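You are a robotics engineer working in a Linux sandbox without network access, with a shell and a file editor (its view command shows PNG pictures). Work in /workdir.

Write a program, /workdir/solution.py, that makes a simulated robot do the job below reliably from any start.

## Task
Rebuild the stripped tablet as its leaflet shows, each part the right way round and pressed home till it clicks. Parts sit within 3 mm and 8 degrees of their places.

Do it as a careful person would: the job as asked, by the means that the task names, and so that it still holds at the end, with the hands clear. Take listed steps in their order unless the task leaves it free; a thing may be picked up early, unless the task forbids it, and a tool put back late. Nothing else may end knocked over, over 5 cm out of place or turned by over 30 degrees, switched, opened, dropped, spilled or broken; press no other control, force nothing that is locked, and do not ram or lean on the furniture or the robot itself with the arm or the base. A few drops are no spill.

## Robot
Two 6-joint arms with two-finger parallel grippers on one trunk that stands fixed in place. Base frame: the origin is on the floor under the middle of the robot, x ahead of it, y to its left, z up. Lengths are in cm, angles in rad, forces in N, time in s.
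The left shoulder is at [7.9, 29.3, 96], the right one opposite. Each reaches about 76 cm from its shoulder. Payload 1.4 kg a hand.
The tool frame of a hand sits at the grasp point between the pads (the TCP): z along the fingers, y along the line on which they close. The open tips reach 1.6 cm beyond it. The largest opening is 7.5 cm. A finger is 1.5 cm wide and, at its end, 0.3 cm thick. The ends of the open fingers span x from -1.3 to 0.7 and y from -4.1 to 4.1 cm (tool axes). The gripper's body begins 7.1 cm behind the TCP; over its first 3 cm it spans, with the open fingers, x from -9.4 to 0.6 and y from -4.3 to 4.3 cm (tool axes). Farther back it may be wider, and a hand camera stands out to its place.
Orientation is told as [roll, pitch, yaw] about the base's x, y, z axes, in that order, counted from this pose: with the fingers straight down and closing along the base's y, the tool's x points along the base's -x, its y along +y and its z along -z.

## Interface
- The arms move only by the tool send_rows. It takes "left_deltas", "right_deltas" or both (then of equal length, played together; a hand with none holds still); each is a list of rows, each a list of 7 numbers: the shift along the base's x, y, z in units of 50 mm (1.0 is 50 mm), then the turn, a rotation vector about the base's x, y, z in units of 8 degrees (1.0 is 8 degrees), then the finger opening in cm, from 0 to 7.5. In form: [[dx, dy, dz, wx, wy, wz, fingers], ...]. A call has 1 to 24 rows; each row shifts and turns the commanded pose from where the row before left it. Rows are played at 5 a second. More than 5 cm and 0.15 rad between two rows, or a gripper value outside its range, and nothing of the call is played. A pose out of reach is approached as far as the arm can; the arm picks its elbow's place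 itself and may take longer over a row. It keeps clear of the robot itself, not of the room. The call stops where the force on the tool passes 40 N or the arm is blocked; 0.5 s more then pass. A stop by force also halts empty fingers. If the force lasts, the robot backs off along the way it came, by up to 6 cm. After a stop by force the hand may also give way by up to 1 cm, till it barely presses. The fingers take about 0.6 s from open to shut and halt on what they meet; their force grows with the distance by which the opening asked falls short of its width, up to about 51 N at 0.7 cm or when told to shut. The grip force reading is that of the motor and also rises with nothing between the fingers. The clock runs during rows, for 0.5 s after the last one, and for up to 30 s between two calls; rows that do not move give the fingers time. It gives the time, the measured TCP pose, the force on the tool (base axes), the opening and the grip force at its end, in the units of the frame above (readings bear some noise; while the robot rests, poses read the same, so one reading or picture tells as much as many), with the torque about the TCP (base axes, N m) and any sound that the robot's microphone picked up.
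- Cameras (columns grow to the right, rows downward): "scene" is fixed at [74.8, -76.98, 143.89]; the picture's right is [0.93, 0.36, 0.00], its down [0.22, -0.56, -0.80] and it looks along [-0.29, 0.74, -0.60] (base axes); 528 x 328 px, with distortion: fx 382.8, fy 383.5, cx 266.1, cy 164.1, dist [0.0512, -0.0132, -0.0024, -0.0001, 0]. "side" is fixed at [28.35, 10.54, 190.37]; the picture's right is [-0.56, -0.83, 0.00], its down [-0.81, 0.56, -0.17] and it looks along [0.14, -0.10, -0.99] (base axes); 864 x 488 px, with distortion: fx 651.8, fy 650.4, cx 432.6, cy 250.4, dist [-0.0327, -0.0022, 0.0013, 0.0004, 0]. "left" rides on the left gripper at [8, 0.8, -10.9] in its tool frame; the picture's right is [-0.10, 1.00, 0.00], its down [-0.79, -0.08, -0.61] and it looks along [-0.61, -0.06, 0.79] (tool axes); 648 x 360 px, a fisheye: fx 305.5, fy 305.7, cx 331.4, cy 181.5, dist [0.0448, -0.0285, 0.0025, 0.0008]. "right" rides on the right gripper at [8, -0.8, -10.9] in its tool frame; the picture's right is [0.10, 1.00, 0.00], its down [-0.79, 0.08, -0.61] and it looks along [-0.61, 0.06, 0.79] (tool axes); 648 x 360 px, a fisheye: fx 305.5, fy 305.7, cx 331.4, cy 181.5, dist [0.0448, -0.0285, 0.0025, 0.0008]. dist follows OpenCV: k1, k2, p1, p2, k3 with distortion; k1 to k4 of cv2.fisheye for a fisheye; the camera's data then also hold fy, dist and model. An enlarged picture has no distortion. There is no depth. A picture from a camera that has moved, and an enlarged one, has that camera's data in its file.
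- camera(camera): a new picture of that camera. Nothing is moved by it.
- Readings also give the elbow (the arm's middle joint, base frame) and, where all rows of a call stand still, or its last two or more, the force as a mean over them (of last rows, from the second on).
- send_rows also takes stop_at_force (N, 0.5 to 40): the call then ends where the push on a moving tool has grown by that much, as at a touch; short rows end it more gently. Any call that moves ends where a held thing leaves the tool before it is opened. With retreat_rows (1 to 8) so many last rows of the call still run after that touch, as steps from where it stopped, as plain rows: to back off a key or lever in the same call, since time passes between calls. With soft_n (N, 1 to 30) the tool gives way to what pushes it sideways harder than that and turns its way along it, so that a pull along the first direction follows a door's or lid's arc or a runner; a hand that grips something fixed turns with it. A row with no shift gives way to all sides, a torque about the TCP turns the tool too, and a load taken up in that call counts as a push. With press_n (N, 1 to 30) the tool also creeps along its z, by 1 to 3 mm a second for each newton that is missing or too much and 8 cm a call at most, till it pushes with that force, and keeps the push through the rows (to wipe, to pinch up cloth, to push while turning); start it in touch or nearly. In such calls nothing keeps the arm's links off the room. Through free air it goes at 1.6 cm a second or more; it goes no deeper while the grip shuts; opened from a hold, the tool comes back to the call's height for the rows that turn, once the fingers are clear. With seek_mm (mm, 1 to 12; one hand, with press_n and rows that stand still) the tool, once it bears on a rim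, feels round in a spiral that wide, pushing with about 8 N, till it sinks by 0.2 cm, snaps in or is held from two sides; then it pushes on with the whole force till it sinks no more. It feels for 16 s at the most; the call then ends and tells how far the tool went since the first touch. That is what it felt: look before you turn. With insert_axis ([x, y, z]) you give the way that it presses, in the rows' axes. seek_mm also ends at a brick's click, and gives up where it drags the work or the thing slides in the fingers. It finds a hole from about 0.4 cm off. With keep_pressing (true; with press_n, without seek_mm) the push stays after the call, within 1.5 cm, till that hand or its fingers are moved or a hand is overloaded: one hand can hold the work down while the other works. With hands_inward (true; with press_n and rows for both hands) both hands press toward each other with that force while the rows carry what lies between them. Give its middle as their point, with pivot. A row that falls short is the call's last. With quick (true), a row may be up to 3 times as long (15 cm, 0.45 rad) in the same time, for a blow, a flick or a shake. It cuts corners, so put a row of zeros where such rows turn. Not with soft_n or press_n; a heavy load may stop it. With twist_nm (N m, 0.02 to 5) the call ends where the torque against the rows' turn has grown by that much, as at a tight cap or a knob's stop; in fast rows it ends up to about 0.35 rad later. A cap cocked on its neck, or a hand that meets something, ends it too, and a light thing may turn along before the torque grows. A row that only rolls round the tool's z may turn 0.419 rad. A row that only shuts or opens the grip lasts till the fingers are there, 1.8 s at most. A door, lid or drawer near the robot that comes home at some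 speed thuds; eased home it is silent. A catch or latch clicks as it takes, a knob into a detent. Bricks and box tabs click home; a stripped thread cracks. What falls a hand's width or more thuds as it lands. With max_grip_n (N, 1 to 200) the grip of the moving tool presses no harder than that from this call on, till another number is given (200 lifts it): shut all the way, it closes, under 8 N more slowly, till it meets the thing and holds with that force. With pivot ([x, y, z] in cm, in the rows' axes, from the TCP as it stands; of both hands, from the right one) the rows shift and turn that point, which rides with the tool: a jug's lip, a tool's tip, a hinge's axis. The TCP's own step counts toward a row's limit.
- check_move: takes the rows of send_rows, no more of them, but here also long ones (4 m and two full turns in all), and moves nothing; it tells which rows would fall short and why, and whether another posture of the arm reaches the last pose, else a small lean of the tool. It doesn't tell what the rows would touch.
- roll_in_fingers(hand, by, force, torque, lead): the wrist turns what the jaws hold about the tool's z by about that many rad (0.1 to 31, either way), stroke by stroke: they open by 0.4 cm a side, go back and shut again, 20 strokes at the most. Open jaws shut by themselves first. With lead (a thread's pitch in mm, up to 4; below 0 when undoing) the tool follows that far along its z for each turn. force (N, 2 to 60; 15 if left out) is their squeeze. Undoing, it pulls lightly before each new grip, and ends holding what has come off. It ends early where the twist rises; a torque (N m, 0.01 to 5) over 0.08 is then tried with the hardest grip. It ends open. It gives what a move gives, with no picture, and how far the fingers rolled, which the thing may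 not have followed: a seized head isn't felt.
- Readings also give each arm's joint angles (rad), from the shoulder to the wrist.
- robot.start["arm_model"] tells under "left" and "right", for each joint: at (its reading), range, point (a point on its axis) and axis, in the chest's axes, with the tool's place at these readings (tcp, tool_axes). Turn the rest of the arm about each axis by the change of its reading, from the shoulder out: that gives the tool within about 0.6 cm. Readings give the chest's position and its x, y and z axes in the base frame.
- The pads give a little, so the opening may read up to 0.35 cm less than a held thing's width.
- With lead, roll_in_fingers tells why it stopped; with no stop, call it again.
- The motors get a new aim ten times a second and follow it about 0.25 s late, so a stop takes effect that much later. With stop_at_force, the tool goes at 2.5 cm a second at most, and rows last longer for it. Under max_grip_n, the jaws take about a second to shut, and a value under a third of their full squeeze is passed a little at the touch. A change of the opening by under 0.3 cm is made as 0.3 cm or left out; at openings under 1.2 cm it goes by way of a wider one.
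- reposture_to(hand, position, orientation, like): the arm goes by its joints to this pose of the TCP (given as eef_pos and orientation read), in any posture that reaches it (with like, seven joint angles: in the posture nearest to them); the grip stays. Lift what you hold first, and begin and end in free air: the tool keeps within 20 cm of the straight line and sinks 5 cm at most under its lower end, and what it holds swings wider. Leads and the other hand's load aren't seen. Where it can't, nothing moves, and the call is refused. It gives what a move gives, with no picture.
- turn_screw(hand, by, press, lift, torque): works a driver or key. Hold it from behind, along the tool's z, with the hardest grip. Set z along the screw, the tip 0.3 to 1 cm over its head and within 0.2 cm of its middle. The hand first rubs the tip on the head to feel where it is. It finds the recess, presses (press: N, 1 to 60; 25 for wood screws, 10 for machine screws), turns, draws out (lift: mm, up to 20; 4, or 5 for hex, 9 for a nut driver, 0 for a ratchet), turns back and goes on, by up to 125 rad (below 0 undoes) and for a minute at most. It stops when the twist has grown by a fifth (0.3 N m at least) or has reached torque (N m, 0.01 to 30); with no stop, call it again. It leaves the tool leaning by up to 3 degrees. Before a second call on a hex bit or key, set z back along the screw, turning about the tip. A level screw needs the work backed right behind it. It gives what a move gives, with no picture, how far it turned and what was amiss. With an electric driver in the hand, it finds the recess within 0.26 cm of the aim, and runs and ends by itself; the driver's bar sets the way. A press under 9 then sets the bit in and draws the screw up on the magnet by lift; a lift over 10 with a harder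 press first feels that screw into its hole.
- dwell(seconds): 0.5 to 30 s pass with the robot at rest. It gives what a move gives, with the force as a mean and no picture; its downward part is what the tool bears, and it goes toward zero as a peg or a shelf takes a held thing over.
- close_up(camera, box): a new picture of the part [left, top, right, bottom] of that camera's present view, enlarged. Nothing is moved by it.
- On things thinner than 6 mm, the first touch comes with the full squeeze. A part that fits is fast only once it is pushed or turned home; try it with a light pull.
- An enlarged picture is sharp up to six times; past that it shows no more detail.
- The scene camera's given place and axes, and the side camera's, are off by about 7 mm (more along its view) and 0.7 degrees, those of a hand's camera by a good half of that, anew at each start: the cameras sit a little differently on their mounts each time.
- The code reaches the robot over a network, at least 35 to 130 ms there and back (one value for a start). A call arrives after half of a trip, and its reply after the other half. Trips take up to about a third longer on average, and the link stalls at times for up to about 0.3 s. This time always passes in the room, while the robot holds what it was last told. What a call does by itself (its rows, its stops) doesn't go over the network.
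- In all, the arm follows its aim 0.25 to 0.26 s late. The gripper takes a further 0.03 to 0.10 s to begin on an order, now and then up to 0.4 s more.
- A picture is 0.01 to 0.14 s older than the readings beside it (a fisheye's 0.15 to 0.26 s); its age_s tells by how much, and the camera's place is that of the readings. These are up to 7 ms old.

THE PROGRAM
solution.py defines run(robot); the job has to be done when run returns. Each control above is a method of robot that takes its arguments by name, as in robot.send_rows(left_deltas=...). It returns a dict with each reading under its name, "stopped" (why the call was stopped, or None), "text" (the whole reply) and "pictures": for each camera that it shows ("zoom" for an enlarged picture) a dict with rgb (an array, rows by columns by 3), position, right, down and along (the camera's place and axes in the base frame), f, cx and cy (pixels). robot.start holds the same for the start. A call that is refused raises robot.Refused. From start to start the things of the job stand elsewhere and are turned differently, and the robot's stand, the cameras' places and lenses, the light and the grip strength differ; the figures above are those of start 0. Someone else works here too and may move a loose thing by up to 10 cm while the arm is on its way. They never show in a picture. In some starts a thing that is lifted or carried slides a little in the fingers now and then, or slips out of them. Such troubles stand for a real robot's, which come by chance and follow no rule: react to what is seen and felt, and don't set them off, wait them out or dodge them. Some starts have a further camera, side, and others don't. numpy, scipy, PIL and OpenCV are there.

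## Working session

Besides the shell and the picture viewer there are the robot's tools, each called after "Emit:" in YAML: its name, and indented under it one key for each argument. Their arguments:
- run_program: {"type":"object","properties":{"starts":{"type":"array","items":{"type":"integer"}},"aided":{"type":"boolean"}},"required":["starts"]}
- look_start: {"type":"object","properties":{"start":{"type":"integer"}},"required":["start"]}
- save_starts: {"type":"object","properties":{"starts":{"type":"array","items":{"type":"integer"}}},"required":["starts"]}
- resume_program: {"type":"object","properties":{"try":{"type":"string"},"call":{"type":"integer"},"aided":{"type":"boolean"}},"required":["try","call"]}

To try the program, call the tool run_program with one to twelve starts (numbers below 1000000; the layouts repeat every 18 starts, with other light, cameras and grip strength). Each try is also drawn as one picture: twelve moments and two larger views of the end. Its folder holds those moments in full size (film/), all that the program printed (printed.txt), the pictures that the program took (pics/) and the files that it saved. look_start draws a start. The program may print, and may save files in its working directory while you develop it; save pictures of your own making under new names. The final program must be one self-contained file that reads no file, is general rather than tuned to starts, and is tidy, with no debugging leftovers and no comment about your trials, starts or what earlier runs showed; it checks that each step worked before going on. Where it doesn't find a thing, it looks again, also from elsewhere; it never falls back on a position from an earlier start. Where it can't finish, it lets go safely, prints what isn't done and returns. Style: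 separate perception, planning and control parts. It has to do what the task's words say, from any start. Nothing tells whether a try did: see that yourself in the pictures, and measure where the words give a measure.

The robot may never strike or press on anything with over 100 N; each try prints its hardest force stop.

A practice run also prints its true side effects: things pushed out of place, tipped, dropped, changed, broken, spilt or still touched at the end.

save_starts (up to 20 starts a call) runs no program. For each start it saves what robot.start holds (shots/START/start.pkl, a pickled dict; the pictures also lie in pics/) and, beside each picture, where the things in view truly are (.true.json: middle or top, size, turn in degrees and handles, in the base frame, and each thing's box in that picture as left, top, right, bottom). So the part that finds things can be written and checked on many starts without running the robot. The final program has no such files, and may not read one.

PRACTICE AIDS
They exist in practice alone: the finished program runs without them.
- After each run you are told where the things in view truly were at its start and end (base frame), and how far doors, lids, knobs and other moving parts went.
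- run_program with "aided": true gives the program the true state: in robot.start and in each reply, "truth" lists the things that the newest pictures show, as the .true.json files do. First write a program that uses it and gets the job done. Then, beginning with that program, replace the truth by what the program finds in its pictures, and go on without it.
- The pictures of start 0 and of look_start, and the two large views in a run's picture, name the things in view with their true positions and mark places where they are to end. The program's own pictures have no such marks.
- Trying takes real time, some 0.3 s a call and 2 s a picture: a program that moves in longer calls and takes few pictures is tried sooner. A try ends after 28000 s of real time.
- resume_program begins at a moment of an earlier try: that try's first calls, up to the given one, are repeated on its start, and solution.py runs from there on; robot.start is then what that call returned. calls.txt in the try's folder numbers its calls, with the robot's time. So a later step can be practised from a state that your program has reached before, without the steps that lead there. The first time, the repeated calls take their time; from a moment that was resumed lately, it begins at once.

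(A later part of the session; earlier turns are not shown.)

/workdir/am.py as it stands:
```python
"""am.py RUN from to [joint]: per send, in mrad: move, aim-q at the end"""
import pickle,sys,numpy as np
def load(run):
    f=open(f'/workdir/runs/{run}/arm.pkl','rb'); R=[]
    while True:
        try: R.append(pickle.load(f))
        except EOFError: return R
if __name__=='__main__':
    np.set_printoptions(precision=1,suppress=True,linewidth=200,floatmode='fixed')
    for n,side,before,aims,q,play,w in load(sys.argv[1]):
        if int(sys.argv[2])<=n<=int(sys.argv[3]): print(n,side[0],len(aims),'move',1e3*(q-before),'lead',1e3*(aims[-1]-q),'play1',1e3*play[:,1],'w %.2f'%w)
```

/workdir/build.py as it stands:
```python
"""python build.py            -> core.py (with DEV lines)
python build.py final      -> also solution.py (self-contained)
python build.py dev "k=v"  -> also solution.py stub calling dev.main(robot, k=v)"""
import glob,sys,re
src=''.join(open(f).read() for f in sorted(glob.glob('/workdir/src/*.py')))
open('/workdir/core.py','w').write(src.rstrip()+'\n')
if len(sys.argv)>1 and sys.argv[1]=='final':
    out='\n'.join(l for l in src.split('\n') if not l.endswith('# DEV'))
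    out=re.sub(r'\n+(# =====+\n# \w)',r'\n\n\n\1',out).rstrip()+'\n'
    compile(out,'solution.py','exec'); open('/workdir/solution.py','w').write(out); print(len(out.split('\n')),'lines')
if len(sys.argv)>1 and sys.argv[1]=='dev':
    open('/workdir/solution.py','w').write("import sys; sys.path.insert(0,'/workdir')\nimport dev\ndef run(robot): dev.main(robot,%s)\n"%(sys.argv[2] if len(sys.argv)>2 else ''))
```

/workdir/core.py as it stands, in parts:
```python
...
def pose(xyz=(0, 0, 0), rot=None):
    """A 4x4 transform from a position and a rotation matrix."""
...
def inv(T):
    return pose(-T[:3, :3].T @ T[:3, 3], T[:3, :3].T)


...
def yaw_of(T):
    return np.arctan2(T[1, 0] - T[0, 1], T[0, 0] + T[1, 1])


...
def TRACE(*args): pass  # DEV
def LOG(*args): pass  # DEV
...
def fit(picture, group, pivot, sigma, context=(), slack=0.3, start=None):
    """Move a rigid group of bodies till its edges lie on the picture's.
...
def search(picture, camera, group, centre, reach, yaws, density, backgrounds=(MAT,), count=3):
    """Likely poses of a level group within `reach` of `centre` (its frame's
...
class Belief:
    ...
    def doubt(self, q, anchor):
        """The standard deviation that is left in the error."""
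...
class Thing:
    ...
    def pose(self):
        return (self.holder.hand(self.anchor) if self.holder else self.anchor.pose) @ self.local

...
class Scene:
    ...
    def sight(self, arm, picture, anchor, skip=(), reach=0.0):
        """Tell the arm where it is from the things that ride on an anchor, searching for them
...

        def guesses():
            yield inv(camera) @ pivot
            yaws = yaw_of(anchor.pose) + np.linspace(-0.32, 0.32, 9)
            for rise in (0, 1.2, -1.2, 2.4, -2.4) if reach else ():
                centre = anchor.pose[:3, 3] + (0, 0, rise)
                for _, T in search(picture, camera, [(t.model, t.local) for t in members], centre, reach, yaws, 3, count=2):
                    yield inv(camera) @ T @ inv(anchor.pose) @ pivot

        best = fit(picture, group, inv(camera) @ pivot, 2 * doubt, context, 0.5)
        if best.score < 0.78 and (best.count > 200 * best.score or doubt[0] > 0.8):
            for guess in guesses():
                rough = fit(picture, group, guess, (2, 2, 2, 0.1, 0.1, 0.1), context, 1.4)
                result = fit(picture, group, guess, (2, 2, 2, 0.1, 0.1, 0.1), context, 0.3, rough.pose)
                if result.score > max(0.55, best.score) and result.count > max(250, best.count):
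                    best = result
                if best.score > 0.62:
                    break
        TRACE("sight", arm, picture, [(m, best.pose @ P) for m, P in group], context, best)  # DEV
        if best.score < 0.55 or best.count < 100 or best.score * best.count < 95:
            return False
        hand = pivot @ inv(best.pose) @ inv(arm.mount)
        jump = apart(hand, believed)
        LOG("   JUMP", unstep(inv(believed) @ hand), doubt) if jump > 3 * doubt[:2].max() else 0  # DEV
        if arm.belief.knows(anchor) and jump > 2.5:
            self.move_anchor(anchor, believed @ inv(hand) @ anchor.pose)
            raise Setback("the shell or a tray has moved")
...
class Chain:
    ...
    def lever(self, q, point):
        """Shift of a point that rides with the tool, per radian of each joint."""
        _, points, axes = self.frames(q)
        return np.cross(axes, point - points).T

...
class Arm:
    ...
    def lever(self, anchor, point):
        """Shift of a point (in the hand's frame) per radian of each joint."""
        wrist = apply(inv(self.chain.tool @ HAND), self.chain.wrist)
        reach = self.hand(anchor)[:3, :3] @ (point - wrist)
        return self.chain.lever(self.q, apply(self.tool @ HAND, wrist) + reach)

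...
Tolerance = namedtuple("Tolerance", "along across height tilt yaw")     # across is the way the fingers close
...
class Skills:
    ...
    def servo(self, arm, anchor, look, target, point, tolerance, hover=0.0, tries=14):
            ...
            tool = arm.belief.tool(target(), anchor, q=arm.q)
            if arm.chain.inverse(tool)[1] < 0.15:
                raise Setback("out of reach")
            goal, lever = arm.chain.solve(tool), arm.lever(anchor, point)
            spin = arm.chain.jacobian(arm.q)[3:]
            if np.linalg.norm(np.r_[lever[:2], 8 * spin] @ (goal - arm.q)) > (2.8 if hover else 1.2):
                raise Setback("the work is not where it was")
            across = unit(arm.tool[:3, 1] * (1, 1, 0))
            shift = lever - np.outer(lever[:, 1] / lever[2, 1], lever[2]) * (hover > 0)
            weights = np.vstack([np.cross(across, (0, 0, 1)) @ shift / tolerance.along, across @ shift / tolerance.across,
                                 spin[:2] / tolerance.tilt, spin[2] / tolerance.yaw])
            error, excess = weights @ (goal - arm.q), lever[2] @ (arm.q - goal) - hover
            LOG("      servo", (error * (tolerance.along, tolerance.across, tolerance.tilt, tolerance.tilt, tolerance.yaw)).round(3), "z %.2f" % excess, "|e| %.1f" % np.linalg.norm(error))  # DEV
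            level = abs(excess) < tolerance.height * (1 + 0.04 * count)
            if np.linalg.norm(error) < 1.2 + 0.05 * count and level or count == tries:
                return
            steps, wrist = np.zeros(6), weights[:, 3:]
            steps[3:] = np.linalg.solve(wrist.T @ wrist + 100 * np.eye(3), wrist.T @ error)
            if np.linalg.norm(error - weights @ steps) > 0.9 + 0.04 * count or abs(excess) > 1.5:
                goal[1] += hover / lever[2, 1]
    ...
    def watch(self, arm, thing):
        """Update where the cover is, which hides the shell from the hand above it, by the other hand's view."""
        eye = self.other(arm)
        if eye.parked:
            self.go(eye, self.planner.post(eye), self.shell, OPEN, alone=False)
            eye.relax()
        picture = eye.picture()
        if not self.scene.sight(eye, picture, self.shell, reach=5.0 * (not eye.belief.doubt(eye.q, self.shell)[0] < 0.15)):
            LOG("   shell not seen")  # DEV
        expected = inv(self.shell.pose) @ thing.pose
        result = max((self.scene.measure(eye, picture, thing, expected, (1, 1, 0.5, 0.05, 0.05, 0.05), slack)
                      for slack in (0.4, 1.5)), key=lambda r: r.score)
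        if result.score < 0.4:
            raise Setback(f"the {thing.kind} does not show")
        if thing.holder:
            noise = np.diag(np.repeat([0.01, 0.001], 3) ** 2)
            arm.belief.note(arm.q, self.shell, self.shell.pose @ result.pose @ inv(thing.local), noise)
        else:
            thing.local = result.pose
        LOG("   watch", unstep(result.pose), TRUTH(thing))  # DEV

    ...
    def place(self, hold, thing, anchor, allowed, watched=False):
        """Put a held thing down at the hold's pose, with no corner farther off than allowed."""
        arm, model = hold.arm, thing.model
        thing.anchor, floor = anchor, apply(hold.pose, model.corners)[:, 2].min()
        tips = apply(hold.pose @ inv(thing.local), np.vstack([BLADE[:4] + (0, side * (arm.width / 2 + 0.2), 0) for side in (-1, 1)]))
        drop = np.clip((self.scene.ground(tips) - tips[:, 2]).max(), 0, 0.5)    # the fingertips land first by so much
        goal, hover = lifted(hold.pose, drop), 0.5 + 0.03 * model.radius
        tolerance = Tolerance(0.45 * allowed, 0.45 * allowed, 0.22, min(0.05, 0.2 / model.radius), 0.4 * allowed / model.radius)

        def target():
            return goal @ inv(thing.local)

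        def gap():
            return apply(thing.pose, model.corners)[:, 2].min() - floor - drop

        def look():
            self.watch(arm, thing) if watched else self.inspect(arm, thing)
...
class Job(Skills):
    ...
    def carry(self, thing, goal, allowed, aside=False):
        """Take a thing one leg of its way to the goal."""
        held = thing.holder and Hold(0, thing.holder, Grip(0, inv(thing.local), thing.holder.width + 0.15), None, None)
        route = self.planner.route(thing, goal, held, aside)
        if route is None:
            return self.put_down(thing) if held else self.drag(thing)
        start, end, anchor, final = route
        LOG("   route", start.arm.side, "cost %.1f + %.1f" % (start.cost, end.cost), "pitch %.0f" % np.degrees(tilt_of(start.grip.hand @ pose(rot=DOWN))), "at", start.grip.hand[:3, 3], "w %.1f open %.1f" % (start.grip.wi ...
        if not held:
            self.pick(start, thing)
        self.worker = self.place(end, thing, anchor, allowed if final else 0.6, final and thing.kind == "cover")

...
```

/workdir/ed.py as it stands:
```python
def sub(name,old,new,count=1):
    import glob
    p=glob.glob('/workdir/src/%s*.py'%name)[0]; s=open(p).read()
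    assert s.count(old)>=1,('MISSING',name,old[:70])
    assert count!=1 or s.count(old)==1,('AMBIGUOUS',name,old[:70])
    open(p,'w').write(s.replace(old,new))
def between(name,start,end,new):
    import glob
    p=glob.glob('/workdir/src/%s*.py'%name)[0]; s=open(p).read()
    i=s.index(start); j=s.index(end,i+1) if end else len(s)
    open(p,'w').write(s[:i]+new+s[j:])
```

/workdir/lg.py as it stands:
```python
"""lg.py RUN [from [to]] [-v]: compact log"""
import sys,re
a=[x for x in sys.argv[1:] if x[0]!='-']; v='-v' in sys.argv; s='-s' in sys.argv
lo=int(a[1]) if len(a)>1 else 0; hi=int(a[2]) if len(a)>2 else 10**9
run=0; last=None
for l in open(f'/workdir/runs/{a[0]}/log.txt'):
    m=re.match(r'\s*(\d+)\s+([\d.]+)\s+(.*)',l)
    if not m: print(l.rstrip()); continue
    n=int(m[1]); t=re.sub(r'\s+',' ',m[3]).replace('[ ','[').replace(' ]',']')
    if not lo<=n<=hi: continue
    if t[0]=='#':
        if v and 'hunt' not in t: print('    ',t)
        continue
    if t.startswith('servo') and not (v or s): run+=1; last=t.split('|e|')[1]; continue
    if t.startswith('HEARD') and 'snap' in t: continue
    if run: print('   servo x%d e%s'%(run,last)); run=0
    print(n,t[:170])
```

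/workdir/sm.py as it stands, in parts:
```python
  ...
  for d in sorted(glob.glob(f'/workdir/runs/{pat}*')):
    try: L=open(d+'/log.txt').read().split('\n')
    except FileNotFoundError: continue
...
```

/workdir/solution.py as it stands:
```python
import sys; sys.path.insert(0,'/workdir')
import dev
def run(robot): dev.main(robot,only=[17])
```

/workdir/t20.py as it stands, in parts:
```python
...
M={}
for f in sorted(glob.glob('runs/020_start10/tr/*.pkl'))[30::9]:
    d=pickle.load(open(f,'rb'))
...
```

Emit:
run_program:
  starts: [10,19,25,0]
  aided: true

```text
start 10: the program ran to its end; ended at 189 s after 140 calls; force stops 0; side effects: none; picture: runs/022_start10/film.png
truly, at the start (base frame, cm): tablet main board middle [34.0, -19.3, 75.6], turned -82.0 degrees; tablet socket board middle [35.4, -29.0, 75.7], turned -82.0 degrees; large shield can middle [27.1, -16.8, 75.5], turned -82.0 degrees; small shield can middle [27.8, -22.0, 75.5], turned -82.0 degrees; copper heat sink middle [28.8, -28.6, 75.5], turned -82.0 degrees; tablet ribbon middle [46.3, -32.1, 75.6], turned -82.0 degrees; rear camera middle [23.2, 46.9, 75.8], turned -89.0 degrees; selfie camera middle [23.3, 42.7, 75.7], turned -89.0 degrees; modem middle [29.8, -35.4, 75.6], turned -82.0 degrees; headphone socket middle [23.3, 38.3, 75.7], turned -89.0 degrees; vibration motor middle [36.3, -34.8, 75.6], turned -82.0 degrees; antenna middle [23.4, 33.1, 75.7], turned -89.0 degrees; antenna middle [29.1, 34.8, 75.7], turned -89.0 degrees; tablet speaker middle [29.0, 45.2, 75.8], turned -89.0 degrees; tablet speaker middle [29.1, 40.2, 75.8], turned -89.0 degrees; tablet battery middle [54.2, 4.8, 74.5], turned -64.0 degrees
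truly, at the end (base frame, cm): tablet main board middle [34.0, -19.3, 75.6], turned -82.0 degrees; tablet socket board middle [35.4, -29.0, 75.7], turned -82.0 degrees; large shield can middle [27.1, -16.8, 75.5], turned -82.0 degrees; small shield can middle [27.8, -22.0, 75.5], turned -82.0 degrees; copper heat sink middle [28.8, -28.6, 75.5], turned -82.0 degrees; tablet ribbon middle [46.3, -32.1, 75.6], turned -82.0 degrees; rear camera middle [23.2, 46.9, 75.8], turned -89.0 degrees; selfie camera middle [23.3, 42.7, 75.7], turned -89.0 degrees; modem middle [29.8, -35.4, 75.6], turned -82.0 degrees; headphone socket middle [23.3, 38.3, 75.7], turned -89.0 degrees; vibration motor middle [36.3, -34.8, 75.6], turned -82.0 degrees; antenna middle [23.4, 33.1, 75.7], turned -89.0 degrees; antenna middle [29.1, 34.8, 75.7], turned -89.0 degrees; tablet speaker middle [29.0, 45.2, 75.8], turned -89.0 degrees; tablet speaker middle [29.1, 40.2, 75.8], turned -89.0 degrees; tablet battery middle [54.2, 4.8, 74.5], turned -64.0 degrees
Done: every part has clicked home.
calls 140 pics 57 clock 189 real 239 cpu 47

start 19: the program ran to its end; ended at 283 s after 238 calls; force stops 0; side effects: none; picture: runs/022_start19/film.png
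truly, at the start (base frame, cm): tablet main board middle [35.1, -15.2, 75.6], turned -90.0 degrees; tablet socket board middle [35.1, -25.0, 75.7], turned -90.0 degrees; large shield can middle [28.6, -11.7, 75.5], turned -90.0 degrees; small shield can middle [28.6, -16.9, 75.5], turned -90.0 degrees; copper heat sink middle [28.6, -23.6, 75.5], turned -90.0 degrees; tablet ribbon middle [45.5, -29.6, 75.6], turned -90.0 degrees; rear camera middle [27.3, 49.4, 75.8], turned -94.0 degrees; selfie camera middle [27.0, 45.2, 75.7], turned -94.0 degrees; modem middle [28.6, -30.5, 75.6], turned -90.0 degrees; headphone socket middle [26.7, 40.8, 75.7], turned -94.0 degrees; vibration motor middle [35.1, -30.8, 75.6], turned -90.0 degrees; antenna middle [26.3, 35.7, 75.7], turned -94.0 degrees; antenna middle [32.1, 36.8, 75.7], turned -94.0 degrees; tablet speaker middle [32.9, 47.2, 75.8], turned -94.0 degrees; tablet speaker middle [32.5, 42.2, 75.8], turned -94.0 degrees; tablet battery middle [28.5, 7.6, 74.9], turned -143.0 degrees
truly, at the end (base frame, cm): tablet main board middle [35.1, -15.2, 75.6], turned -90.0 degrees; tablet socket board middle [35.1, -25.0, 75.7], turned -90.0 degrees; large shield can middle [28.6, -11.7, 75.5], turned -90.0 degrees; small shield can middle [28.6, -16.9, 75.5], turned -90.0 degrees; copper heat sink middle [28.6, -23.6, 75.5], turned -90.0 degrees; tablet ribbon middle [45.5, -29.6, 75.6], turned -90.0 degrees; rear camera middle [27.3, 49.4, 75.8], turned -94.0 degrees; selfie camera middle [27.0, 45.2, 75.7], turned -94.0 degrees; modem middle [28.6, -30.5, 75.6], turned -90.0 degrees; headphone socket middle [26.7, 40.8, 75.7], turned -94.0 degrees; vibration motor middle [35.1, -30.8, 75.6], turned -90.0 degrees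; antenna middle [26.3, 35.7, 75.7], turned -94.0 degrees; antenna middle [32.1, 36.8, 75.7], turned -94.0 degrees; tablet speaker middle [32.9, 47.2, 75.8], turned -94.0 degrees; tablet speaker middle [32.5, 42.2, 75.8], turned -94.0 degrees; tablet battery middle [25.8, 4.3, 74.5], turned -180.0 degrees
Done: every part has clicked home.
calls 238 pics 88 clock 283 real 338 cpu 53

start 25: the program ran to its end; ended at 344 s after 264 calls; force stops 0; side effects: none; picture: runs/022_start25/film.png
truly, at the start (base frame, cm): tablet main board middle [47.2, -3.1, 75.6], turned -84.0 degrees; tablet socket board middle [48.3, -12.8, 75.7], turned -84.0 degrees; large shield can middle [40.3, -0.4, 75.5], turned -84.0 degrees; small shield can middle [40.9, -5.5, 75.5], turned -84.0 degrees; copper heat sink middle [41.7, -12.2, 75.5], turned -84.0 degrees; tablet ribbon middle [59.1, -16.3, 75.6], turned -84.0 degrees; rear camera middle [28.3, 50.2, 75.8], turned -69.0 degrees; selfie camera middle [29.9, 46.2, 75.7], turned -69.0 degrees; modem middle [42.4, -19.1, 75.6], turned -84.0 degrees; headphone socket middle [31.4, 42.2, 75.7], turned -69.0 degrees; vibration motor middle [48.9, -18.7, 75.6], turned -84.0 degrees; antenna middle [33.3, 37.3, 75.7], turned -69.0 degrees; antenna middle [38.1, 40.8, 75.7], turned -69.0 degrees; tablet speaker middle [34.3, 50.5, 75.8], turned -69.0 degrees; tablet speaker middle [36.2, 45.9, 75.8], turned -69.0 degrees; tablet battery middle [61.0, 10.9, 74.5], turned 147.0 degrees
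truly, at the end (base frame, cm): tablet main board middle [47.2, -3.1, 75.6], turned -84.0 degrees; tablet socket board middle [48.3, -12.8, 75.7], turned -84.0 degrees; large shield can middle [40.3, -0.4, 75.5], turned -84.0 degrees; small shield can middle [40.9, -5.5, 75.5], turned -84.0 degrees; copper heat sink middle [41.7, -12.2, 75.5], turned -84.0 degrees; tablet ribbon middle [59.1, -16.3, 75.6], turned -84.0 degrees; rear camera middle [28.3, 51.0, 75.5], turned -68.0 degrees; selfie camera middle [29.9, 46.1, 75.7], turned -69.0 degrees; modem middle [42.4, -19.1, 75.6], turned -84.0 degrees; headphone socket middle [31.5, 42.0, 75.7], turned -69.0 degrees; vibration motor middle [48.9, -18.7, 75.6], turned -84.0 degrees; antenna middle [33.5, 37.2, 75.7], turned -68.0 degrees; antenna middle [38.2, 40.7, 75.7], turned -69.0 degrees; tablet speaker middle [34.6, 50.5, 75.8], turned -68.0 degrees; tablet speaker middle [36.1, 45.7, 75.8], turned -69.0 degrees; tablet battery middle [61.0, 10.9, 74.5], turned 147.0 degrees
Done: every part has clicked home.
calls 264 pics 106 clock 344 real 441 cpu 69

start 0: the program ran to its end; ended at 264 s after 199 calls; force stops 0; side effects: none; picture: runs/022_start0/film.png
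truly, at the start (base frame, cm): tablet main board middle [55.5, -11.2, 75.6], turned -104.0 degrees; tablet socket board middle [53.0, -20.7, 75.7], turned -104.0 degrees; large shield can middle [50.0, -6.2, 75.5], turned -104.0 degrees; small shield can middle [48.7, -11.3, 75.5], turned -104.0 degrees; copper heat sink middle [47.1, -17.8, 75.5], turned -104.0 degrees; tablet ribbon middle [61.9, -27.9, 75.6], turned -106.0 degrees; rear camera middle [42.3, 49.1, 75.8], turned -80.0 degrees; selfie camera middle [43.1, 45.0, 75.7], turned -80.0 degrees; modem middle [45.4, -24.4, 75.6], turned -104.0 degrees; headphone socket middle [43.8, 40.7, 75.7], turned -80.0 degrees; vibration motor middle [51.6, -26.3, 75.6], turned -104.0 degrees; antenna middle [44.8, 35.6, 75.7], turned -80.0 degrees; antenna middle [50.2, 38.1, 75.7], turned -80.0 degrees; tablet speaker middle [48.3, 48.3, 75.8], turned -80.0 degrees; tablet speaker middle [49.2, 43.4, 75.8], turned -80.0 degrees; tablet battery middle [63.9, -22.6, 75.7], turned 30.0 degrees
truly, at the end (base frame, cm): tablet main board middle [55.5, -11.2, 75.6], turned -104.0 degrees; tablet socket board middle [53.0, -20.7, 75.7], turned -104.0 degrees; large shield can middle [50.0, -6.2, 75.5], turned -104.0 degrees; small shield can middle [48.7, -11.3, 75.5], turned -104.0 degrees; copper heat sink middle [47.1, -17.8, 75.5], turned -104.0 degrees; tablet ribbon middle [61.9, -27.9, 75.6], turned -106.0 degrees; rear camera middle [42.5, 49.7, 75.8], turned -82.0 degrees; selfie camera middle [43.0, 45.0, 75.7], turned -80.0 degrees; modem middle [45.4, -24.4, 75.6], turned -104.0 degrees; headphone socket middle [43.8, 40.7, 75.7], turned -80.0 degrees; vibration motor middle [51.6, -26.3, 75.6], turned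 -104.0 degrees; antenna middle [43.4, 35.5, 75.2], turned -84.0 degrees; antenna middle [50.1, 38.1, 75.7], turned -81.0 degrees; tablet speaker middle [48.3, 48.4, 75.8], turned -80.0 degrees; tablet speaker middle [49.6, 43.4, 75.8], turned -81.0 degrees; tablet battery middle [63.9, -22.6, 75.7], turned 30.0 degrees
Done: every part has clicked home.
calls 199 pics 75 clock 264 real 327 cpu 50
```

```bash
cd /workdir && for s in 10 19 25 0; do echo "--- $s"; python lg.py 022_start$s | sed -n '/fit cover/,$p' | grep -v "watch" | cut -c1-150; done
```

```text
--- 10
52 CHECKPOINT 52 == fit cover pics 30 real 121s cpu 39s
52 route left cost 0.0 + 0.1 pitch 10 at [-0. -0.4 1.9] w 2.3 open 2.8 4.33 final tilt 0.00
   servo x3 e 0.3
66 closed w 2.35 tips at [-0.025 -0.397 1.914]
78 shell not seen
   servo x1 e 12.6
   servo x1 e 10.8
   servo x1 e 4.3
   servo x1 e 4.0
   servo x1 e 4.6
   servo x1 e 5.9
   servo x1 e 2.1
   servo x1 e 2.0
   servo x1 e 2.1
   servo x1 e 2.2
   servo x1 e 2.2
   servo x1 e 2.3
   servo x1 e 2.3
   servo x1 e 2.3
   servo x1 e 2.4
110 landed [-0.007 0.015 0.138 0.002 0.001 0.002] gap 0.11 drop 0.00
114 lies [0.018 0.018 0.022 0. 0.005 -0.]
   servo x2 e 0.8
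127 pushed 12 lag 3.7 tip [-0.129 -0.06 3.102]
128 pushed 18 lag 5.2 tip [-0.125 -0.061 3.103]
129 pushed 24 lag 6.6 tip [-0.191 -0.086 2.99]
136 DONE cover [0.009 -0.014 0.062 -0.001 0.006 0.] 
--- 19
148 CHECKPOINT 148 == fit cover pics 60 real 232s cpu 46s
148 route left cost 0.0 + 0.1 pitch 10 at [-0. -0.4 1.9] w 2.3 open 2.8 4.33 final tilt 0.00
   servo x4 e 0.4
164 closed w 2.37 tips at [0.067 -0.346 1.709]
   servo x1 e 12.1
   servo x1 e 2.8
   servo x1 e 4.9
   servo x1 e 2.3
   servo x1 e 2.1
   servo x1 e 2.1
   servo x1 e 2.1
   servo x1 e 2.2
   servo x1 e 2.2
   servo x1 e 2.3
   servo x1 e 2.3
   servo x1 e 2.4
   servo x1 e 2.4
   servo x1 e 2.4
   servo x1 e 2.5
208 landed [-0.018 0.008 0.108 0.002 0.001 -0.001] gap 0.09 drop 0.00
212 lies [0.005 0.013 0.018 0. 0.004 -0.003]
   servo x2 e 0.5
225 pushed 12 lag 3.5 tip [-0.108 -0.035 3.032]
226 pushed 18 lag 4.9 tip [-0.126 -0.043 3.019]
227 pushed 24 lag 6.3 tip [-0.156 -0.024 2.937]
234 DONE cover [-0.025 0.006 -0.004 0. 0.003 -0.003] 
--- 25
54 CHECKPOINT 54 == fit cover pics 30 real 129s cpu 40s
54 route left cost 1.2 + 0.2 pitch 20 at [0. 2.325 1.9] w 2.3 open 2.8 4.33 [-26.619 -9.485 0.85 0. 0. -1.199] tilt 0.00
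   servo x3 e 0.7
67 closed w 2.38 tips at [-0.014 2.523 1.818]
   servo x10 e 1.6
99 landed [0.041 -0.608 0.189 -0.02 -0.021 -0.007] gap -0.23 drop 0.00
   servo x15 e 2.3
133 landed [-0.129 -0.453 0.313 -0.024 0.005 -0.004] gap 0.07 drop 0.00
137 lies [-0.199 -0.668 -0.006 -0.025 -0.074 0.024]
137 route left cost 0.2 + 0.0 pitch 10 at [-0. -0.4 1.9] w 2.3 open 2.8 4.33 final tilt 0.00
   servo x5 e 0.4
154 closed w 2.35 tips at [0.001 -0.3 1.787]
   servo x1 e 10.1
   servo x1 e 2.7
   servo x1 e 4.9
172 JUMP [2.254 -2. -0.775 -0.123 -0.115 0.021] [0.099 0.114 0.112 0.006 0.005 0.004]
172 SETBACK the shell or a tray has moved
172 route left cost 0.0 + 0.0 pitch 10 at [0.002 -0.3 1.787] w 2.5 open 3.0 None final tilt 0.00
   servo x1 e 8.8
185 JUMP [-0.213 -0.353 0.031 -0.011 0.007 -0.004] [0.094 0.096 0.104 0.005 0.005 0.004]
   servo x1 e 4.1
   servo x1 e 2.3
   servo x1 e 2.1
192 JUMP [-0.19 -0.31 0.14 -0.01 0.005 -0.004] [0.097 0.098 0.107 0.005 0.005 0.004]
   servo x1 e 5.2
   servo x1 e 3.2
196 JUMP [-0.167 -0.27 0.086 -0.008 0.005 -0.004] [0.097 0.098 0.106 0.005 0.005 0.004]
   servo x1 e 4.1
   servo x1 e 4.5
200 JUMP [0.177 0.333 -0.041 0.01 -0.006 0.006] [0.099 0.096 0.105 0.005 0.005 0.004]
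   servo x1 e 4.8
202 JUMP [-0.128 -0.311 0.098 -0.009 0.002 -0.005] [0.101 0.1 0.108 0.005 0.005 0.004]
   servo x1 e 2.7
204 JUMP [0.489 -0.079 -0.299 -0.013 -0.02 0.008] [0.104 0.102 0.107 0.005 0.005 0.005]
   servo x1 e 4.0
   servo x1 e 3.4
   servo x1 e 3.2
   servo x1 e 3.4
   servo x1 e 4.5
215 landed [0.116 0.43 0.259 0.007 -0.003 -0.002] gap 0.16 drop 0.00
218 landed [0.113 0.437 0.257 0.006 -0.003 -0.001] gap 0.17 drop 0.00
221 landed [0.116 0.433 0.265 0.006 -0.002 -0.001] gap 0.19 drop 0.00
   servo x1 e 4.1
226 JUMP [-0.183 -0.294 0.11 -0.009 0.005 -0.004] [0.095 0.094 0.107 0.005 0.005 0.004]
   servo x1 e 4.6
228 JUMP [0.118 0.288 -0.037 0.007 -0.002 0.005] [0.103 0.099 0.107 0.005 0.005 0.005]
   servo x1 e 3.9
   servo x1 e 1.2
233 landed [0.009 0.059 0.214 -0.004 -0.001 -0.001] gap 0.17 drop 0.00
236 landed [-0.011 -0.009 0.042 -0.007 0. -0.001] gap -0.02 drop 0.00
240 lies [-0.013 0.004 -0.001 -0.001 0.004 -0.001]
   servo x1 e 0.8
251 pushed 12 lag 3.7 tip [0.051 -0.236 3.023]
252 pushed 18 lag 5.2 tip [0.051 -0.237 3.013]
253 pushed 24 lag 6.6 tip [0.028 -0.212 2.91]
260 DONE cover [-0.032 0.014 -0. -0.001 0.005 -0.001] 
--- 0
55 CHECKPOINT 55 == fit cover pics 30 real 130s cpu 39s
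55 route left cost 2.7 + 0.2 pitch 28 at [0. 2.234 1.9] w 2.3 open 2.8 4.33 [-29.604 -6.613 0.85 0. 0. -1.394] tilt 0.00
   servo x6 e 0.9
76 closed w 2.36 tips at [0.009 2.437 1.948]
   servo x5 e 1.3
98 landed [-0.401 0.073 0.516 -0.007 -0.003 -0.007] gap 0.42 drop 0.00
101 landed [-0.597 0.012 0.371 -0.007 -0.002 -0.007] gap 0.29 drop 0.00
104 landed [-0.769 -0.033 0.248 -0.006 -0. -0.007] gap 0.19 drop 0.00
   servo x3 e 0.8
114 landed [-0.217 -0.043 0.182 -0.008 -0.018 0.002] gap -0.09 drop 0.00
118 lies [-0.476 0.239 0.072 -0.026 -0.037 -0.018]
118 route left cost 0.3 + 0.0 pitch 10 at [-0. -0.4 1.9] w 2.3 open 2.8 4.33 final tilt 0.00
   servo x4 e 0.5
134 closed w 2.36 tips at [0.005 -0.51 1.712]
   servo x1 e 13.3
   servo x1 e 4.1
   servo x1 e 4.2
   servo x1 e 3.5
   servo x1 e 4.0
   servo x1 e 3.1
   servo x1 e 3.0
   servo x1 e 1.7
   servo x1 e 1.8
   servo x1 e 1.6
168 landed [-0.021 -0.02 0.189 0.004 0.003 -0.002] gap 0.12 drop 0.00
172 lies [-0.022 -0.028 0.023 -0. 0.003 -0.002]
   servo x2 e 1.0
185 pushed 12 lag 6.0 tip [-0.198 -0.287 2.951]
186 pushed 18 lag 8.5 tip [-0.197 -0.223 2.974]
187 pushed 24 lag 10.9 tip [-0.2 -0.231 2.97]
188 pushed 30 lag 13.2 tip [-0.179 -0.234 2.842]
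195 DONE cover [0.003 -0.006 0.027 -0. 0.003 -0.002] 
```

View /workdir/runs/022_start0/film.png

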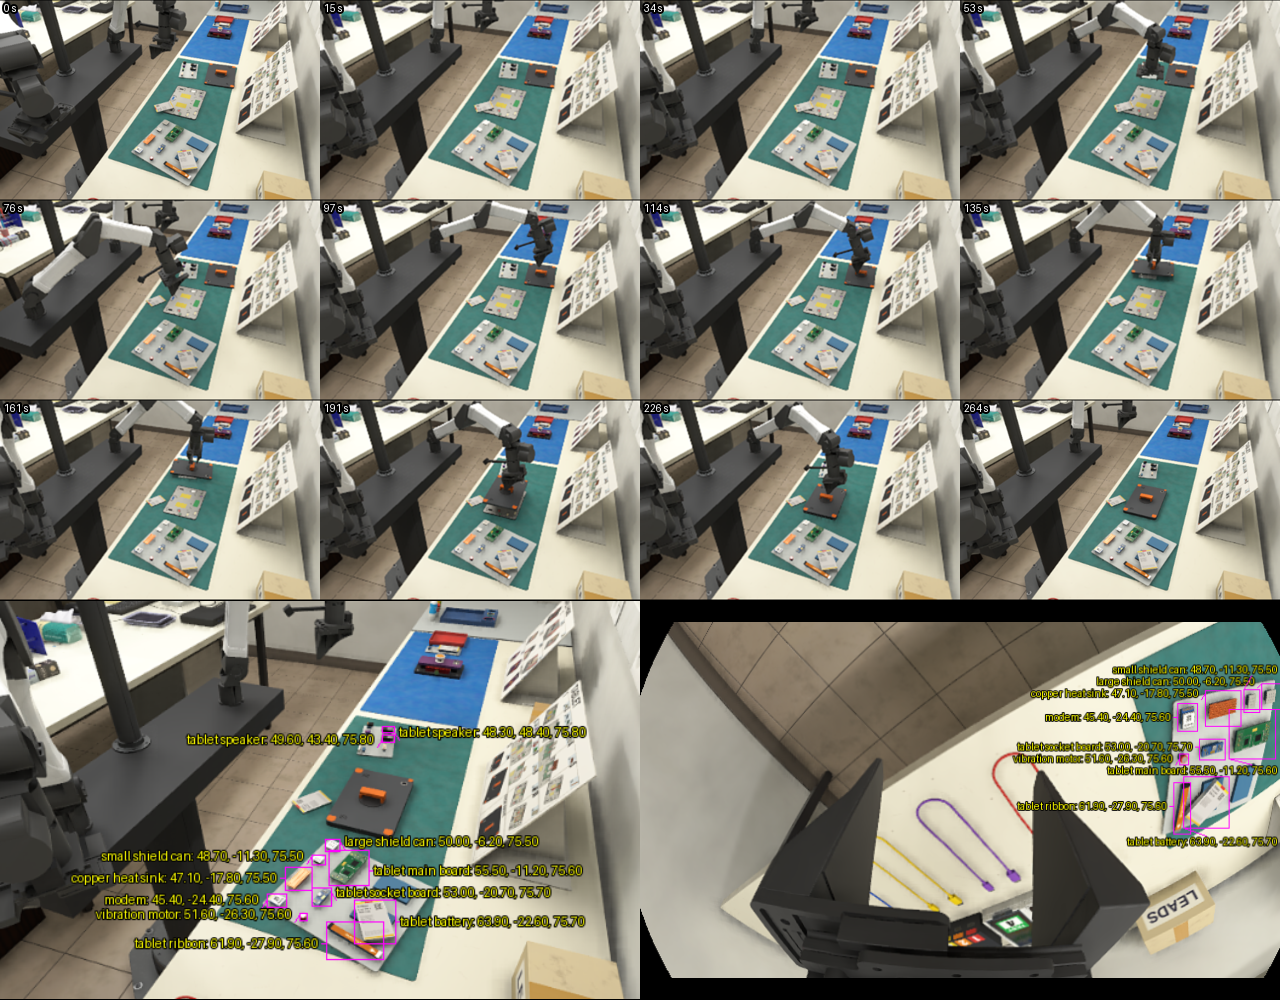

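```bash
cd /workdir && python lg.py 022_start10 78 112 -s | grep "servo\|watch" | cut -c1-110 | grep servo; python am.py 022_start10 82 108 | cut -c1-130; python lg.py 022_start25 160 206 -v | grep "#\|JUMP" | cut -c1-100 | head -44
```

```text
78 servo [0.585 -0.195 -0.003 -0.013 0.004] z -0.38 |e| 12.6
81 servo [0.5 -0.169 0.004 -0.001 0.004] z 0.02 |e| 10.8
83 servo [0.19 -0.068 0.011 0.015 -0.002] z -0.02 |e| 4.3
85 servo [-0.124 0.112 0.017 0.026 -0.002] z 0.17 |e| 4.0
87 servo [0.195 -0.102 0.01 0.015 -0.002] z -0.13 |e| 4.6
89 servo [-0.207 0.161 0.018 0.028 -0.002] z 0.26 |e| 5.9
91 servo [-0.018 0.032 0.014 0.023 -0.002] z 0.08 |e| 2.1
93 servo [-0.017 0.03 0.014 0.023 -0.002] z 0.08 |e| 2.0
95 servo [-0.027 0.03 0.014 0.023 -0.001] z 0.08 |e| 2.1
97 servo [-0.038 0.033 0.014 0.023 -0.001] z 0.08 |e| 2.2
99 servo [-0.045 0.032 0.014 0.023 -0.001] z 0.08 |e| 2.2
101 servo [-0.052 0.03 0.014 0.024 -0.001] z 0.08 |e| 2.3
103 servo [-0.056 0.027 0.013 0.024 -0.001] z 0.09 |e| 2.3
105 servo [-0.058 0.027 0.013 0.024 -0.001] z 0.09 |e| 2.3
107 servo [-0.06 0.026 0.013 0.024 -0.001] z 0.09 |e| 2.4
82 l 3 move [  0.0  -7.2  12.5 -25.2   6.1   7.6] lead [ -1.6 -39.0  13.8 -21.9  16.2  12.0] play1 [23.3 41.6] w 2.35
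84 l 3 move [ 0.0  1.4 -9.8 -2.7 -2.3 -0.8] lead [ -1.3  -8.9 -19.3 -21.5   3.2  -1.8] play1 [23.3 41.6] w 2.35
86 l 3 move [ 0.0 -1.0 14.7  0.4 -0.0 -0.9] lead [-1.3 -6.6  8.1 -2.4  0.9 -1.4] play1 [23.3 41.6] w 2.35
88 l 3 move [  0.0   1.6 -17.7  -0.0  -0.5   0.5] lead [ -1.2  -9.3 -16.1  -1.3   0.4  -2.4] play1 [23.3 41.6] w 2.35
90 l 3 move [ 0.0 -0.8  8.9  0.0  0.9 -0.2] lead [-1.6 -7.0 17.9 -2.8 -0.6 -2.9] play1 [23.3 41.6] w 2.35
92 l 3 move [ 0.0  0.2 -0.6  0.1 -0.1  0.6] lead [-1.7 -7.9 -1.9 -2.8 -0.5 -3.1] play1 [23.3 41.6] w 2.35
94 l 3 move [ 0.0  0.7 -1.3  1.0  0.1 -0.7] lead [-1.6 -8.3 -1.7 -3.2 -0.6 -1.6] play1 [23.3 41.6] w 2.35
96 l 3 move [ 0.0 -0.2 -0.0 -0.2 -0.7 -0.3] lead [-1.6 -7.5 -2.8 -1.9  0.0 -1.7] play1 [23.3 41.6] w 2.35
98 l 3 move [ 0.0  0.1 -0.2 -0.1  0.0 -0.1] lead [-1.6 -7.8 -2.4 -1.9 -0.8 -1.8] play1 [23.3 41.6] w 2.35
100 l 3 move [ 0.0 -0.4  0.4 -0.6 -0.5  0.0] lead [-1.5 -7.4 -2.6 -1.5 -0.4 -1.8] play1 [23.3 41.6] w 2.35
102 l 3 move [0.0 0.0 0.0 0.0 0.0 0.0] lead [-1.4 -7.8 -2.3 -1.9 -1.0 -1.7] play1 [23.3 41.6] w 2.35
104 l 3 move [ 0.0  0.1 -0.2 -0.1  0.0 -0.1] lead [-1.5 -8.0 -1.8 -2.1 -1.2 -1.7] play1 [23.3 41.6] w 2.35
106 l 3 move [0.0 0.0 0.0 0.0 0.0 0.0] lead [-1.5 -7.9 -1.9 -2.2 -1.4 -1.7] play1 [23.3 41.6] w 2.35
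108 l 5 move [ 0.0 24.0  0.6  1.0  0.3 -1.0] lead [-1.1 22.9 -4.5 -3.3 -0.3  0.9] play1 [23.3 41.6] w 2.35
     #56 sight 0.87 752
     #56 measure cover 0.76 518
     #56 measure cover 0.76 517
     #57 sight 0.91 252
     #57 measure cover 0.69 477
     #57 measure cover 0.69 478
     #58 sight 0.80 299
     #58 measure cover 0.73 552
     #58 measure cover 0.73 552
     #59 sight 0.58 214
     #59 measure cover 0.73 565
     #59 measure cover 0.73 566
     #60 sight 0.67 272
172 JUMP [2.254 -2. -0.775 -0.123 -0.115 0.021] [0.099 0.114 0.112 0.006 0.005 0.004]
     #61 sight 0.00 0
     #61 measure cover 0.88 400
     #62 sight 0.89 896
     #62 measure cover 0.77 521
     #62 measure cover 0.77 521
     #63 sight 0.91 337
     #63 measure cover 0.70 555
     #63 measure cover 0.70 555
     #64 sight 0.62 239
185 JUMP [-0.213 -0.353 0.031 -0.011 0.007 -0.004] [0.094 0.096 0.104 0.005 0.005 0.004]
     #64 measure cover 0.75 599
     #64 measure cover 0.75 598
     #65 sight 0.93 393
     #65 measure cover 0.76 616
     #65 measure cover 0.76 615
     #66 sight 0.71 292
     #66 measure cover 0.75 607
     #66 measure cover 0.75 608
     #67 sight 0.65 271
192 JUMP [-0.19 -0.31 0.14 -0.01 0.005 -0.004] [0.097 0.098 0.107 0.005 0.005 0.004]
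     #67 measure cover 0.75 604
     #67 measure cover 0.74 604
     #68 sight 0.91 343
     #68 measure cover 0.75 599
     #68 measure cover 0.75 599
     #69 sight 0.70 287
196 JUMP [-0.167 -0.27 0.086 -0.008 0.005 -0.004] [0.097 0.098 0.106 0.005 0.005 0.004]
     #69 measure cover 0.75 610
     #69 measure cover 0.75 610
     #70 sight 0.69 286
```

```bash
cd /workdir && cat show.py | head -30; python show.py 022_start25 f 59 60 64 65
```

```text
from vt import *
import sys
def loadtr(run,n):
    fh=open(f'{run}/tr/{n:04d}.pkl','rb'); d=pickle.load(fh); fits=[]
    while True:
        try: fits.append(pickle.load(fh))
        except EOFError: break
    T=d['told']; p=Picture(dict(rgb=cv2.imdecode(d['jpg'],1),f=d['f'][0],fy=d['f'][1],cx=d['c'][0],cy=d['c'][1],model=d['lens'],dist=d['dist'],position=T[:3,3],right=T[:3,0],down=T[:3,1],along=T[:3,2]))
    if d['mount'] is not None: hide_hand(p,d['mount'],d['width'])
    return p,d,fits
B=lambda g:[(MODELS[k],T) for k,T in g]
def draw(run,n,crop=None,up=1,plain=False):
    p,d,fits=loadtr(run,n); im=cv2.resize(p.rgb.astype(np.uint8),None,fx=up,fy=up,interpolation=cv2.INTER_CUBIC)
    for tag,g,c,s in ([] if plain else fits):
        e=find_edges(p,B(g),B(c),1,4) if g else None
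        if e is None: continue
        uv=p.project(e.points); hit=((abs(e.places-(uv*e.normals).sum(1)[:,None])<1.5)&(e.strength>0)).any(1)
        for (u,v),h in zip(((uv+.5)*up-.5).round().astype(int),hit): im[v:v+2-h,u:u+2-h]=((0,255,0) if tag=='sight' else (0,255,255)) if h else (255,0,255)
    if crop: im=im[crop[1]*up:crop[3]*up,crop[0]*up:crop[2]*up].copy()
    cv2.putText(im,f'#{n}',(3,14),0,.5,(255,255,0)); return im
if __name__=='__main__':
    run='runs/'+sys.argv[1]; mode=sys.argv[2]
    crop,up,cols,w={'f':(None,1,3,500),'F':(None,1,3,None),'c':((214,310,454,550),2,4,None),'m':((164,260,504,600),1,5,None)}[mode[0]]
    ims=[draw(run,int(n),crop,up,mode.endswith('p')) for n in sys.argv[3:]]
    mont(ims,min(cols,len(ims)),'v/a.png',w)
```

View /workdir/v/a.png

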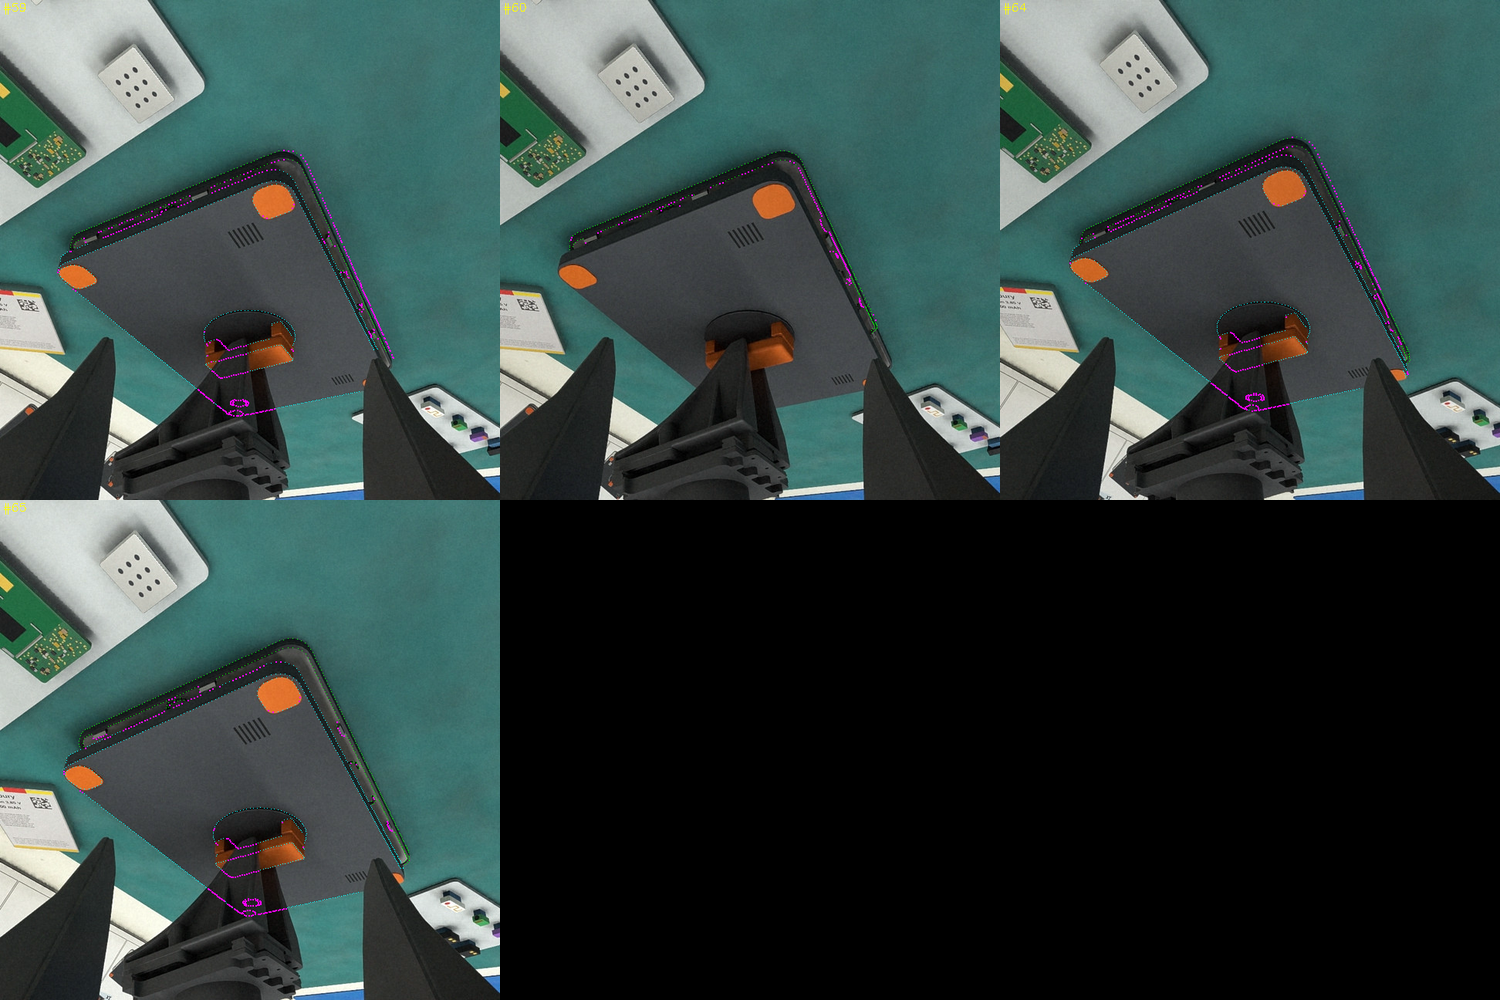

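```bash
cd /workdir && cat > e4.py <<'E'
from ed import *
sub('50','''            shift = lever - np.outer(lever[:, 1] / lever[2, 1], lever[2]) * (hover > 0)
            weights = np.vstack([np.cross(across, (0, 0, 1)) @ shift / tolerance.along, across @ shift / tolerance.across,
                                 spin[:2] / tolerance.tilt, spin[2] / tolerance.yaw])
''','''            weights = np.vstack([np.cross(across, (0, 0, 1)) @ lever / tolerance.along, across @ lever / tolerance.across,
                                 spin[:2] / tolerance.tilt, spin[2] / tolerance.yaw])
            if hover:
                weights -= np.outer(weights[:, 1], lever[2] / lever[2, 1])
''')
between('25','        def guesses():','        TRACE("sight"','''        def guesses():
            yield inv(camera) @ pivot
            yaws = yaw_of(anchor.pose) + np.linspace(-0.32, 0.32, 9)
            for rise in (0, 1.2, -1.2, 2.4, -2.4)[:(reach > 0) * (5 if doubt[2] > 0.4 else 1)]:
                centre = anchor.pose[:3, 3] + (0, 0, rise)
                for _, T in search(picture, camera, [(t.model, t.local) for t in members], centre, reach, yaws, 3, count=2):
                    yield inv(camera) @ T @ inv(anchor.pose) @ pivot

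        best = fit(picture, group, inv(camera) @ pivot, 2 * doubt, context, 0.1 if doubt[:3].max() < 0.15 else 0.5)
        if best.score < 0.8 and doubt[:3].max() < 0.15:
            best = max(best, fit(picture, group, inv(camera) @ pivot, 2 * doubt, context, 0.5), key=lambda r: r.score)
        if best.score < 0.75 and (best.count > 200 * best.score or doubt[0] > 0.8):
            loose = np.maximum(3 * doubt, (2, 2, 0.3, 0.015, 0.015, 0.1))
            for guess in guesses():
                rough = fit(picture, group, guess, loose, context, 1.4)
                result = fit(picture, group, guess, loose, context, 0.3, rough.pose)
                if result.score > max(0.55, best.score + 0.08) and result.count > max(250, best.count):
                    best = result
                if best.score > 0.62:
                    break
''')
sub('50','''        if not self.scene.sight(eye, picture, self.shell, reach=5.0 * (not eye.belief.doubt(eye.q, self.shell)[0] < 0.15)):
            LOG("   shell not seen")  # DEV
''','''        self.scene.sight(eye, picture, self.shell, reach=3.0)
''')
sub('50','''        tolerance = Tolerance(0.45 * allowed, 0.45 * allowed, 0.22, min(0.05, 0.2 / model.radius), 0.4 * allowed / model.radius)
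''','''        tolerance = Tolerance(0.45 * allowed, 0.45 * allowed, 0.22, min(0.05, max(0.2, 0.4 * allowed) / model.radius),
                              0.4 * allowed / model.radius)
''')
sub('60','allowed if final else 0.6,','allowed if final else 0.4 + 0.08 * thing.model.radius,')
E
python e4.py; python build.py; grep -n "measure modem" runs/020_start10/log.txt runs/020_start3/log.txt runs/020_start7/log.txt| awk '{print $1,$4,$7,$8}' | tr '\n' ';' | sed 's/runs\/020_//g; s/\/log.txt//g' | cut -c1-1800; cat t18.py
```

```text
start10:449: #141 0.57 119;start10:450: #141 0.57 120;start10:454: #142 0.60 133;start10:455: #142 0.60 133;start10:459: #143 0.69 157;start10:460: #143 0.68 154;start10:463: #144 0.00 0;start10:464: #144 0.00 0;start10:468: #145 0.65 138;start10:469: #145 0.65 138;start10:472: #146 0.71 160;start10:475: #147 0.00 0;start10:476: #147 0.00 0;start10:489: #150 0.00 0;start10:490: #150 0.00 0;start10:501: #153 0.71 153;start10:503: #154 0.72 161;start10:506: #155 0.00 0;start10:507: #155 0.71 163;start10:510: #156 0.62 140;start10:511: #156 0.00 0;start10:514: #157 0.00 0;start10:515: #157 0.00 0;start10:520: #158 0.47 60;start10:521: #158 0.61 87;start10:524: #159 0.81 116;start10:526: #160 0.70 102;start10:529: #161 0.77 112;start10:532: #162 0.79 115;start10:535: #163 0.79 114;start10:538: #164 0.80 180;start10:542: #165 0.85 193;start10:544: #166 0.96 221;start10:547: #167 0.94 220;start10:550: #168 0.94 175;start10:553: #169 0.83 155;start10:555: #170 0.85 156;start10:558: #171 0.83 152;start10:561: #172 0.86 160;start10:564: #173 0.93 211;start10:575: #176 0.69 138;start10:576: #176 0.68 138;start3:522: #174 0.67 139;start3:523: #174 0.67 139;start3:525: #175 0.72 148;start3:528: #176 0.76 163;start3:531: #177 0.72 156;start3:534: #178 0.60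 122;start3:535: #178 0.60 123;start3:538: #179 0.74 159;start3:541: #180 0.82 127;start3:544: #181 0.91 147;start3:546: #182 0.94 160;start3:549: #183 0.81 138;start3:552: #184 0.80 137;start3:555: #185 0.92 157;start3:558: #186 0.92 157;start3:561: #187 0.87 149;start3:564: #188 0.90 154;start3:567: #189 0.94 161;start3:570: #190 0.87 149;start3:573: #191 0.79 170;start3:585: #195 0.58 148;start3:586: #195 0.58 147;start7:403: #136 0.92 187;start7:405: #137 0.92 196;start7:408: #138 0.92 195;start7:411: #139 0.93 189;start7:416: 
from show import *
# t18 RUN n:x0,y0,x1,y1:up[:o] ...
run='runs/'+sys.argv[1]; ims=[]
for a in sys.argv[2:]:
    p=a.split(':'); ims.append(draw(run,int(p[0]),tuple(map(int,p[1].split(','))),int(p[2]),len(p)<4))
mont(ims,min(len(ims),2),'v/a.png',None)
```

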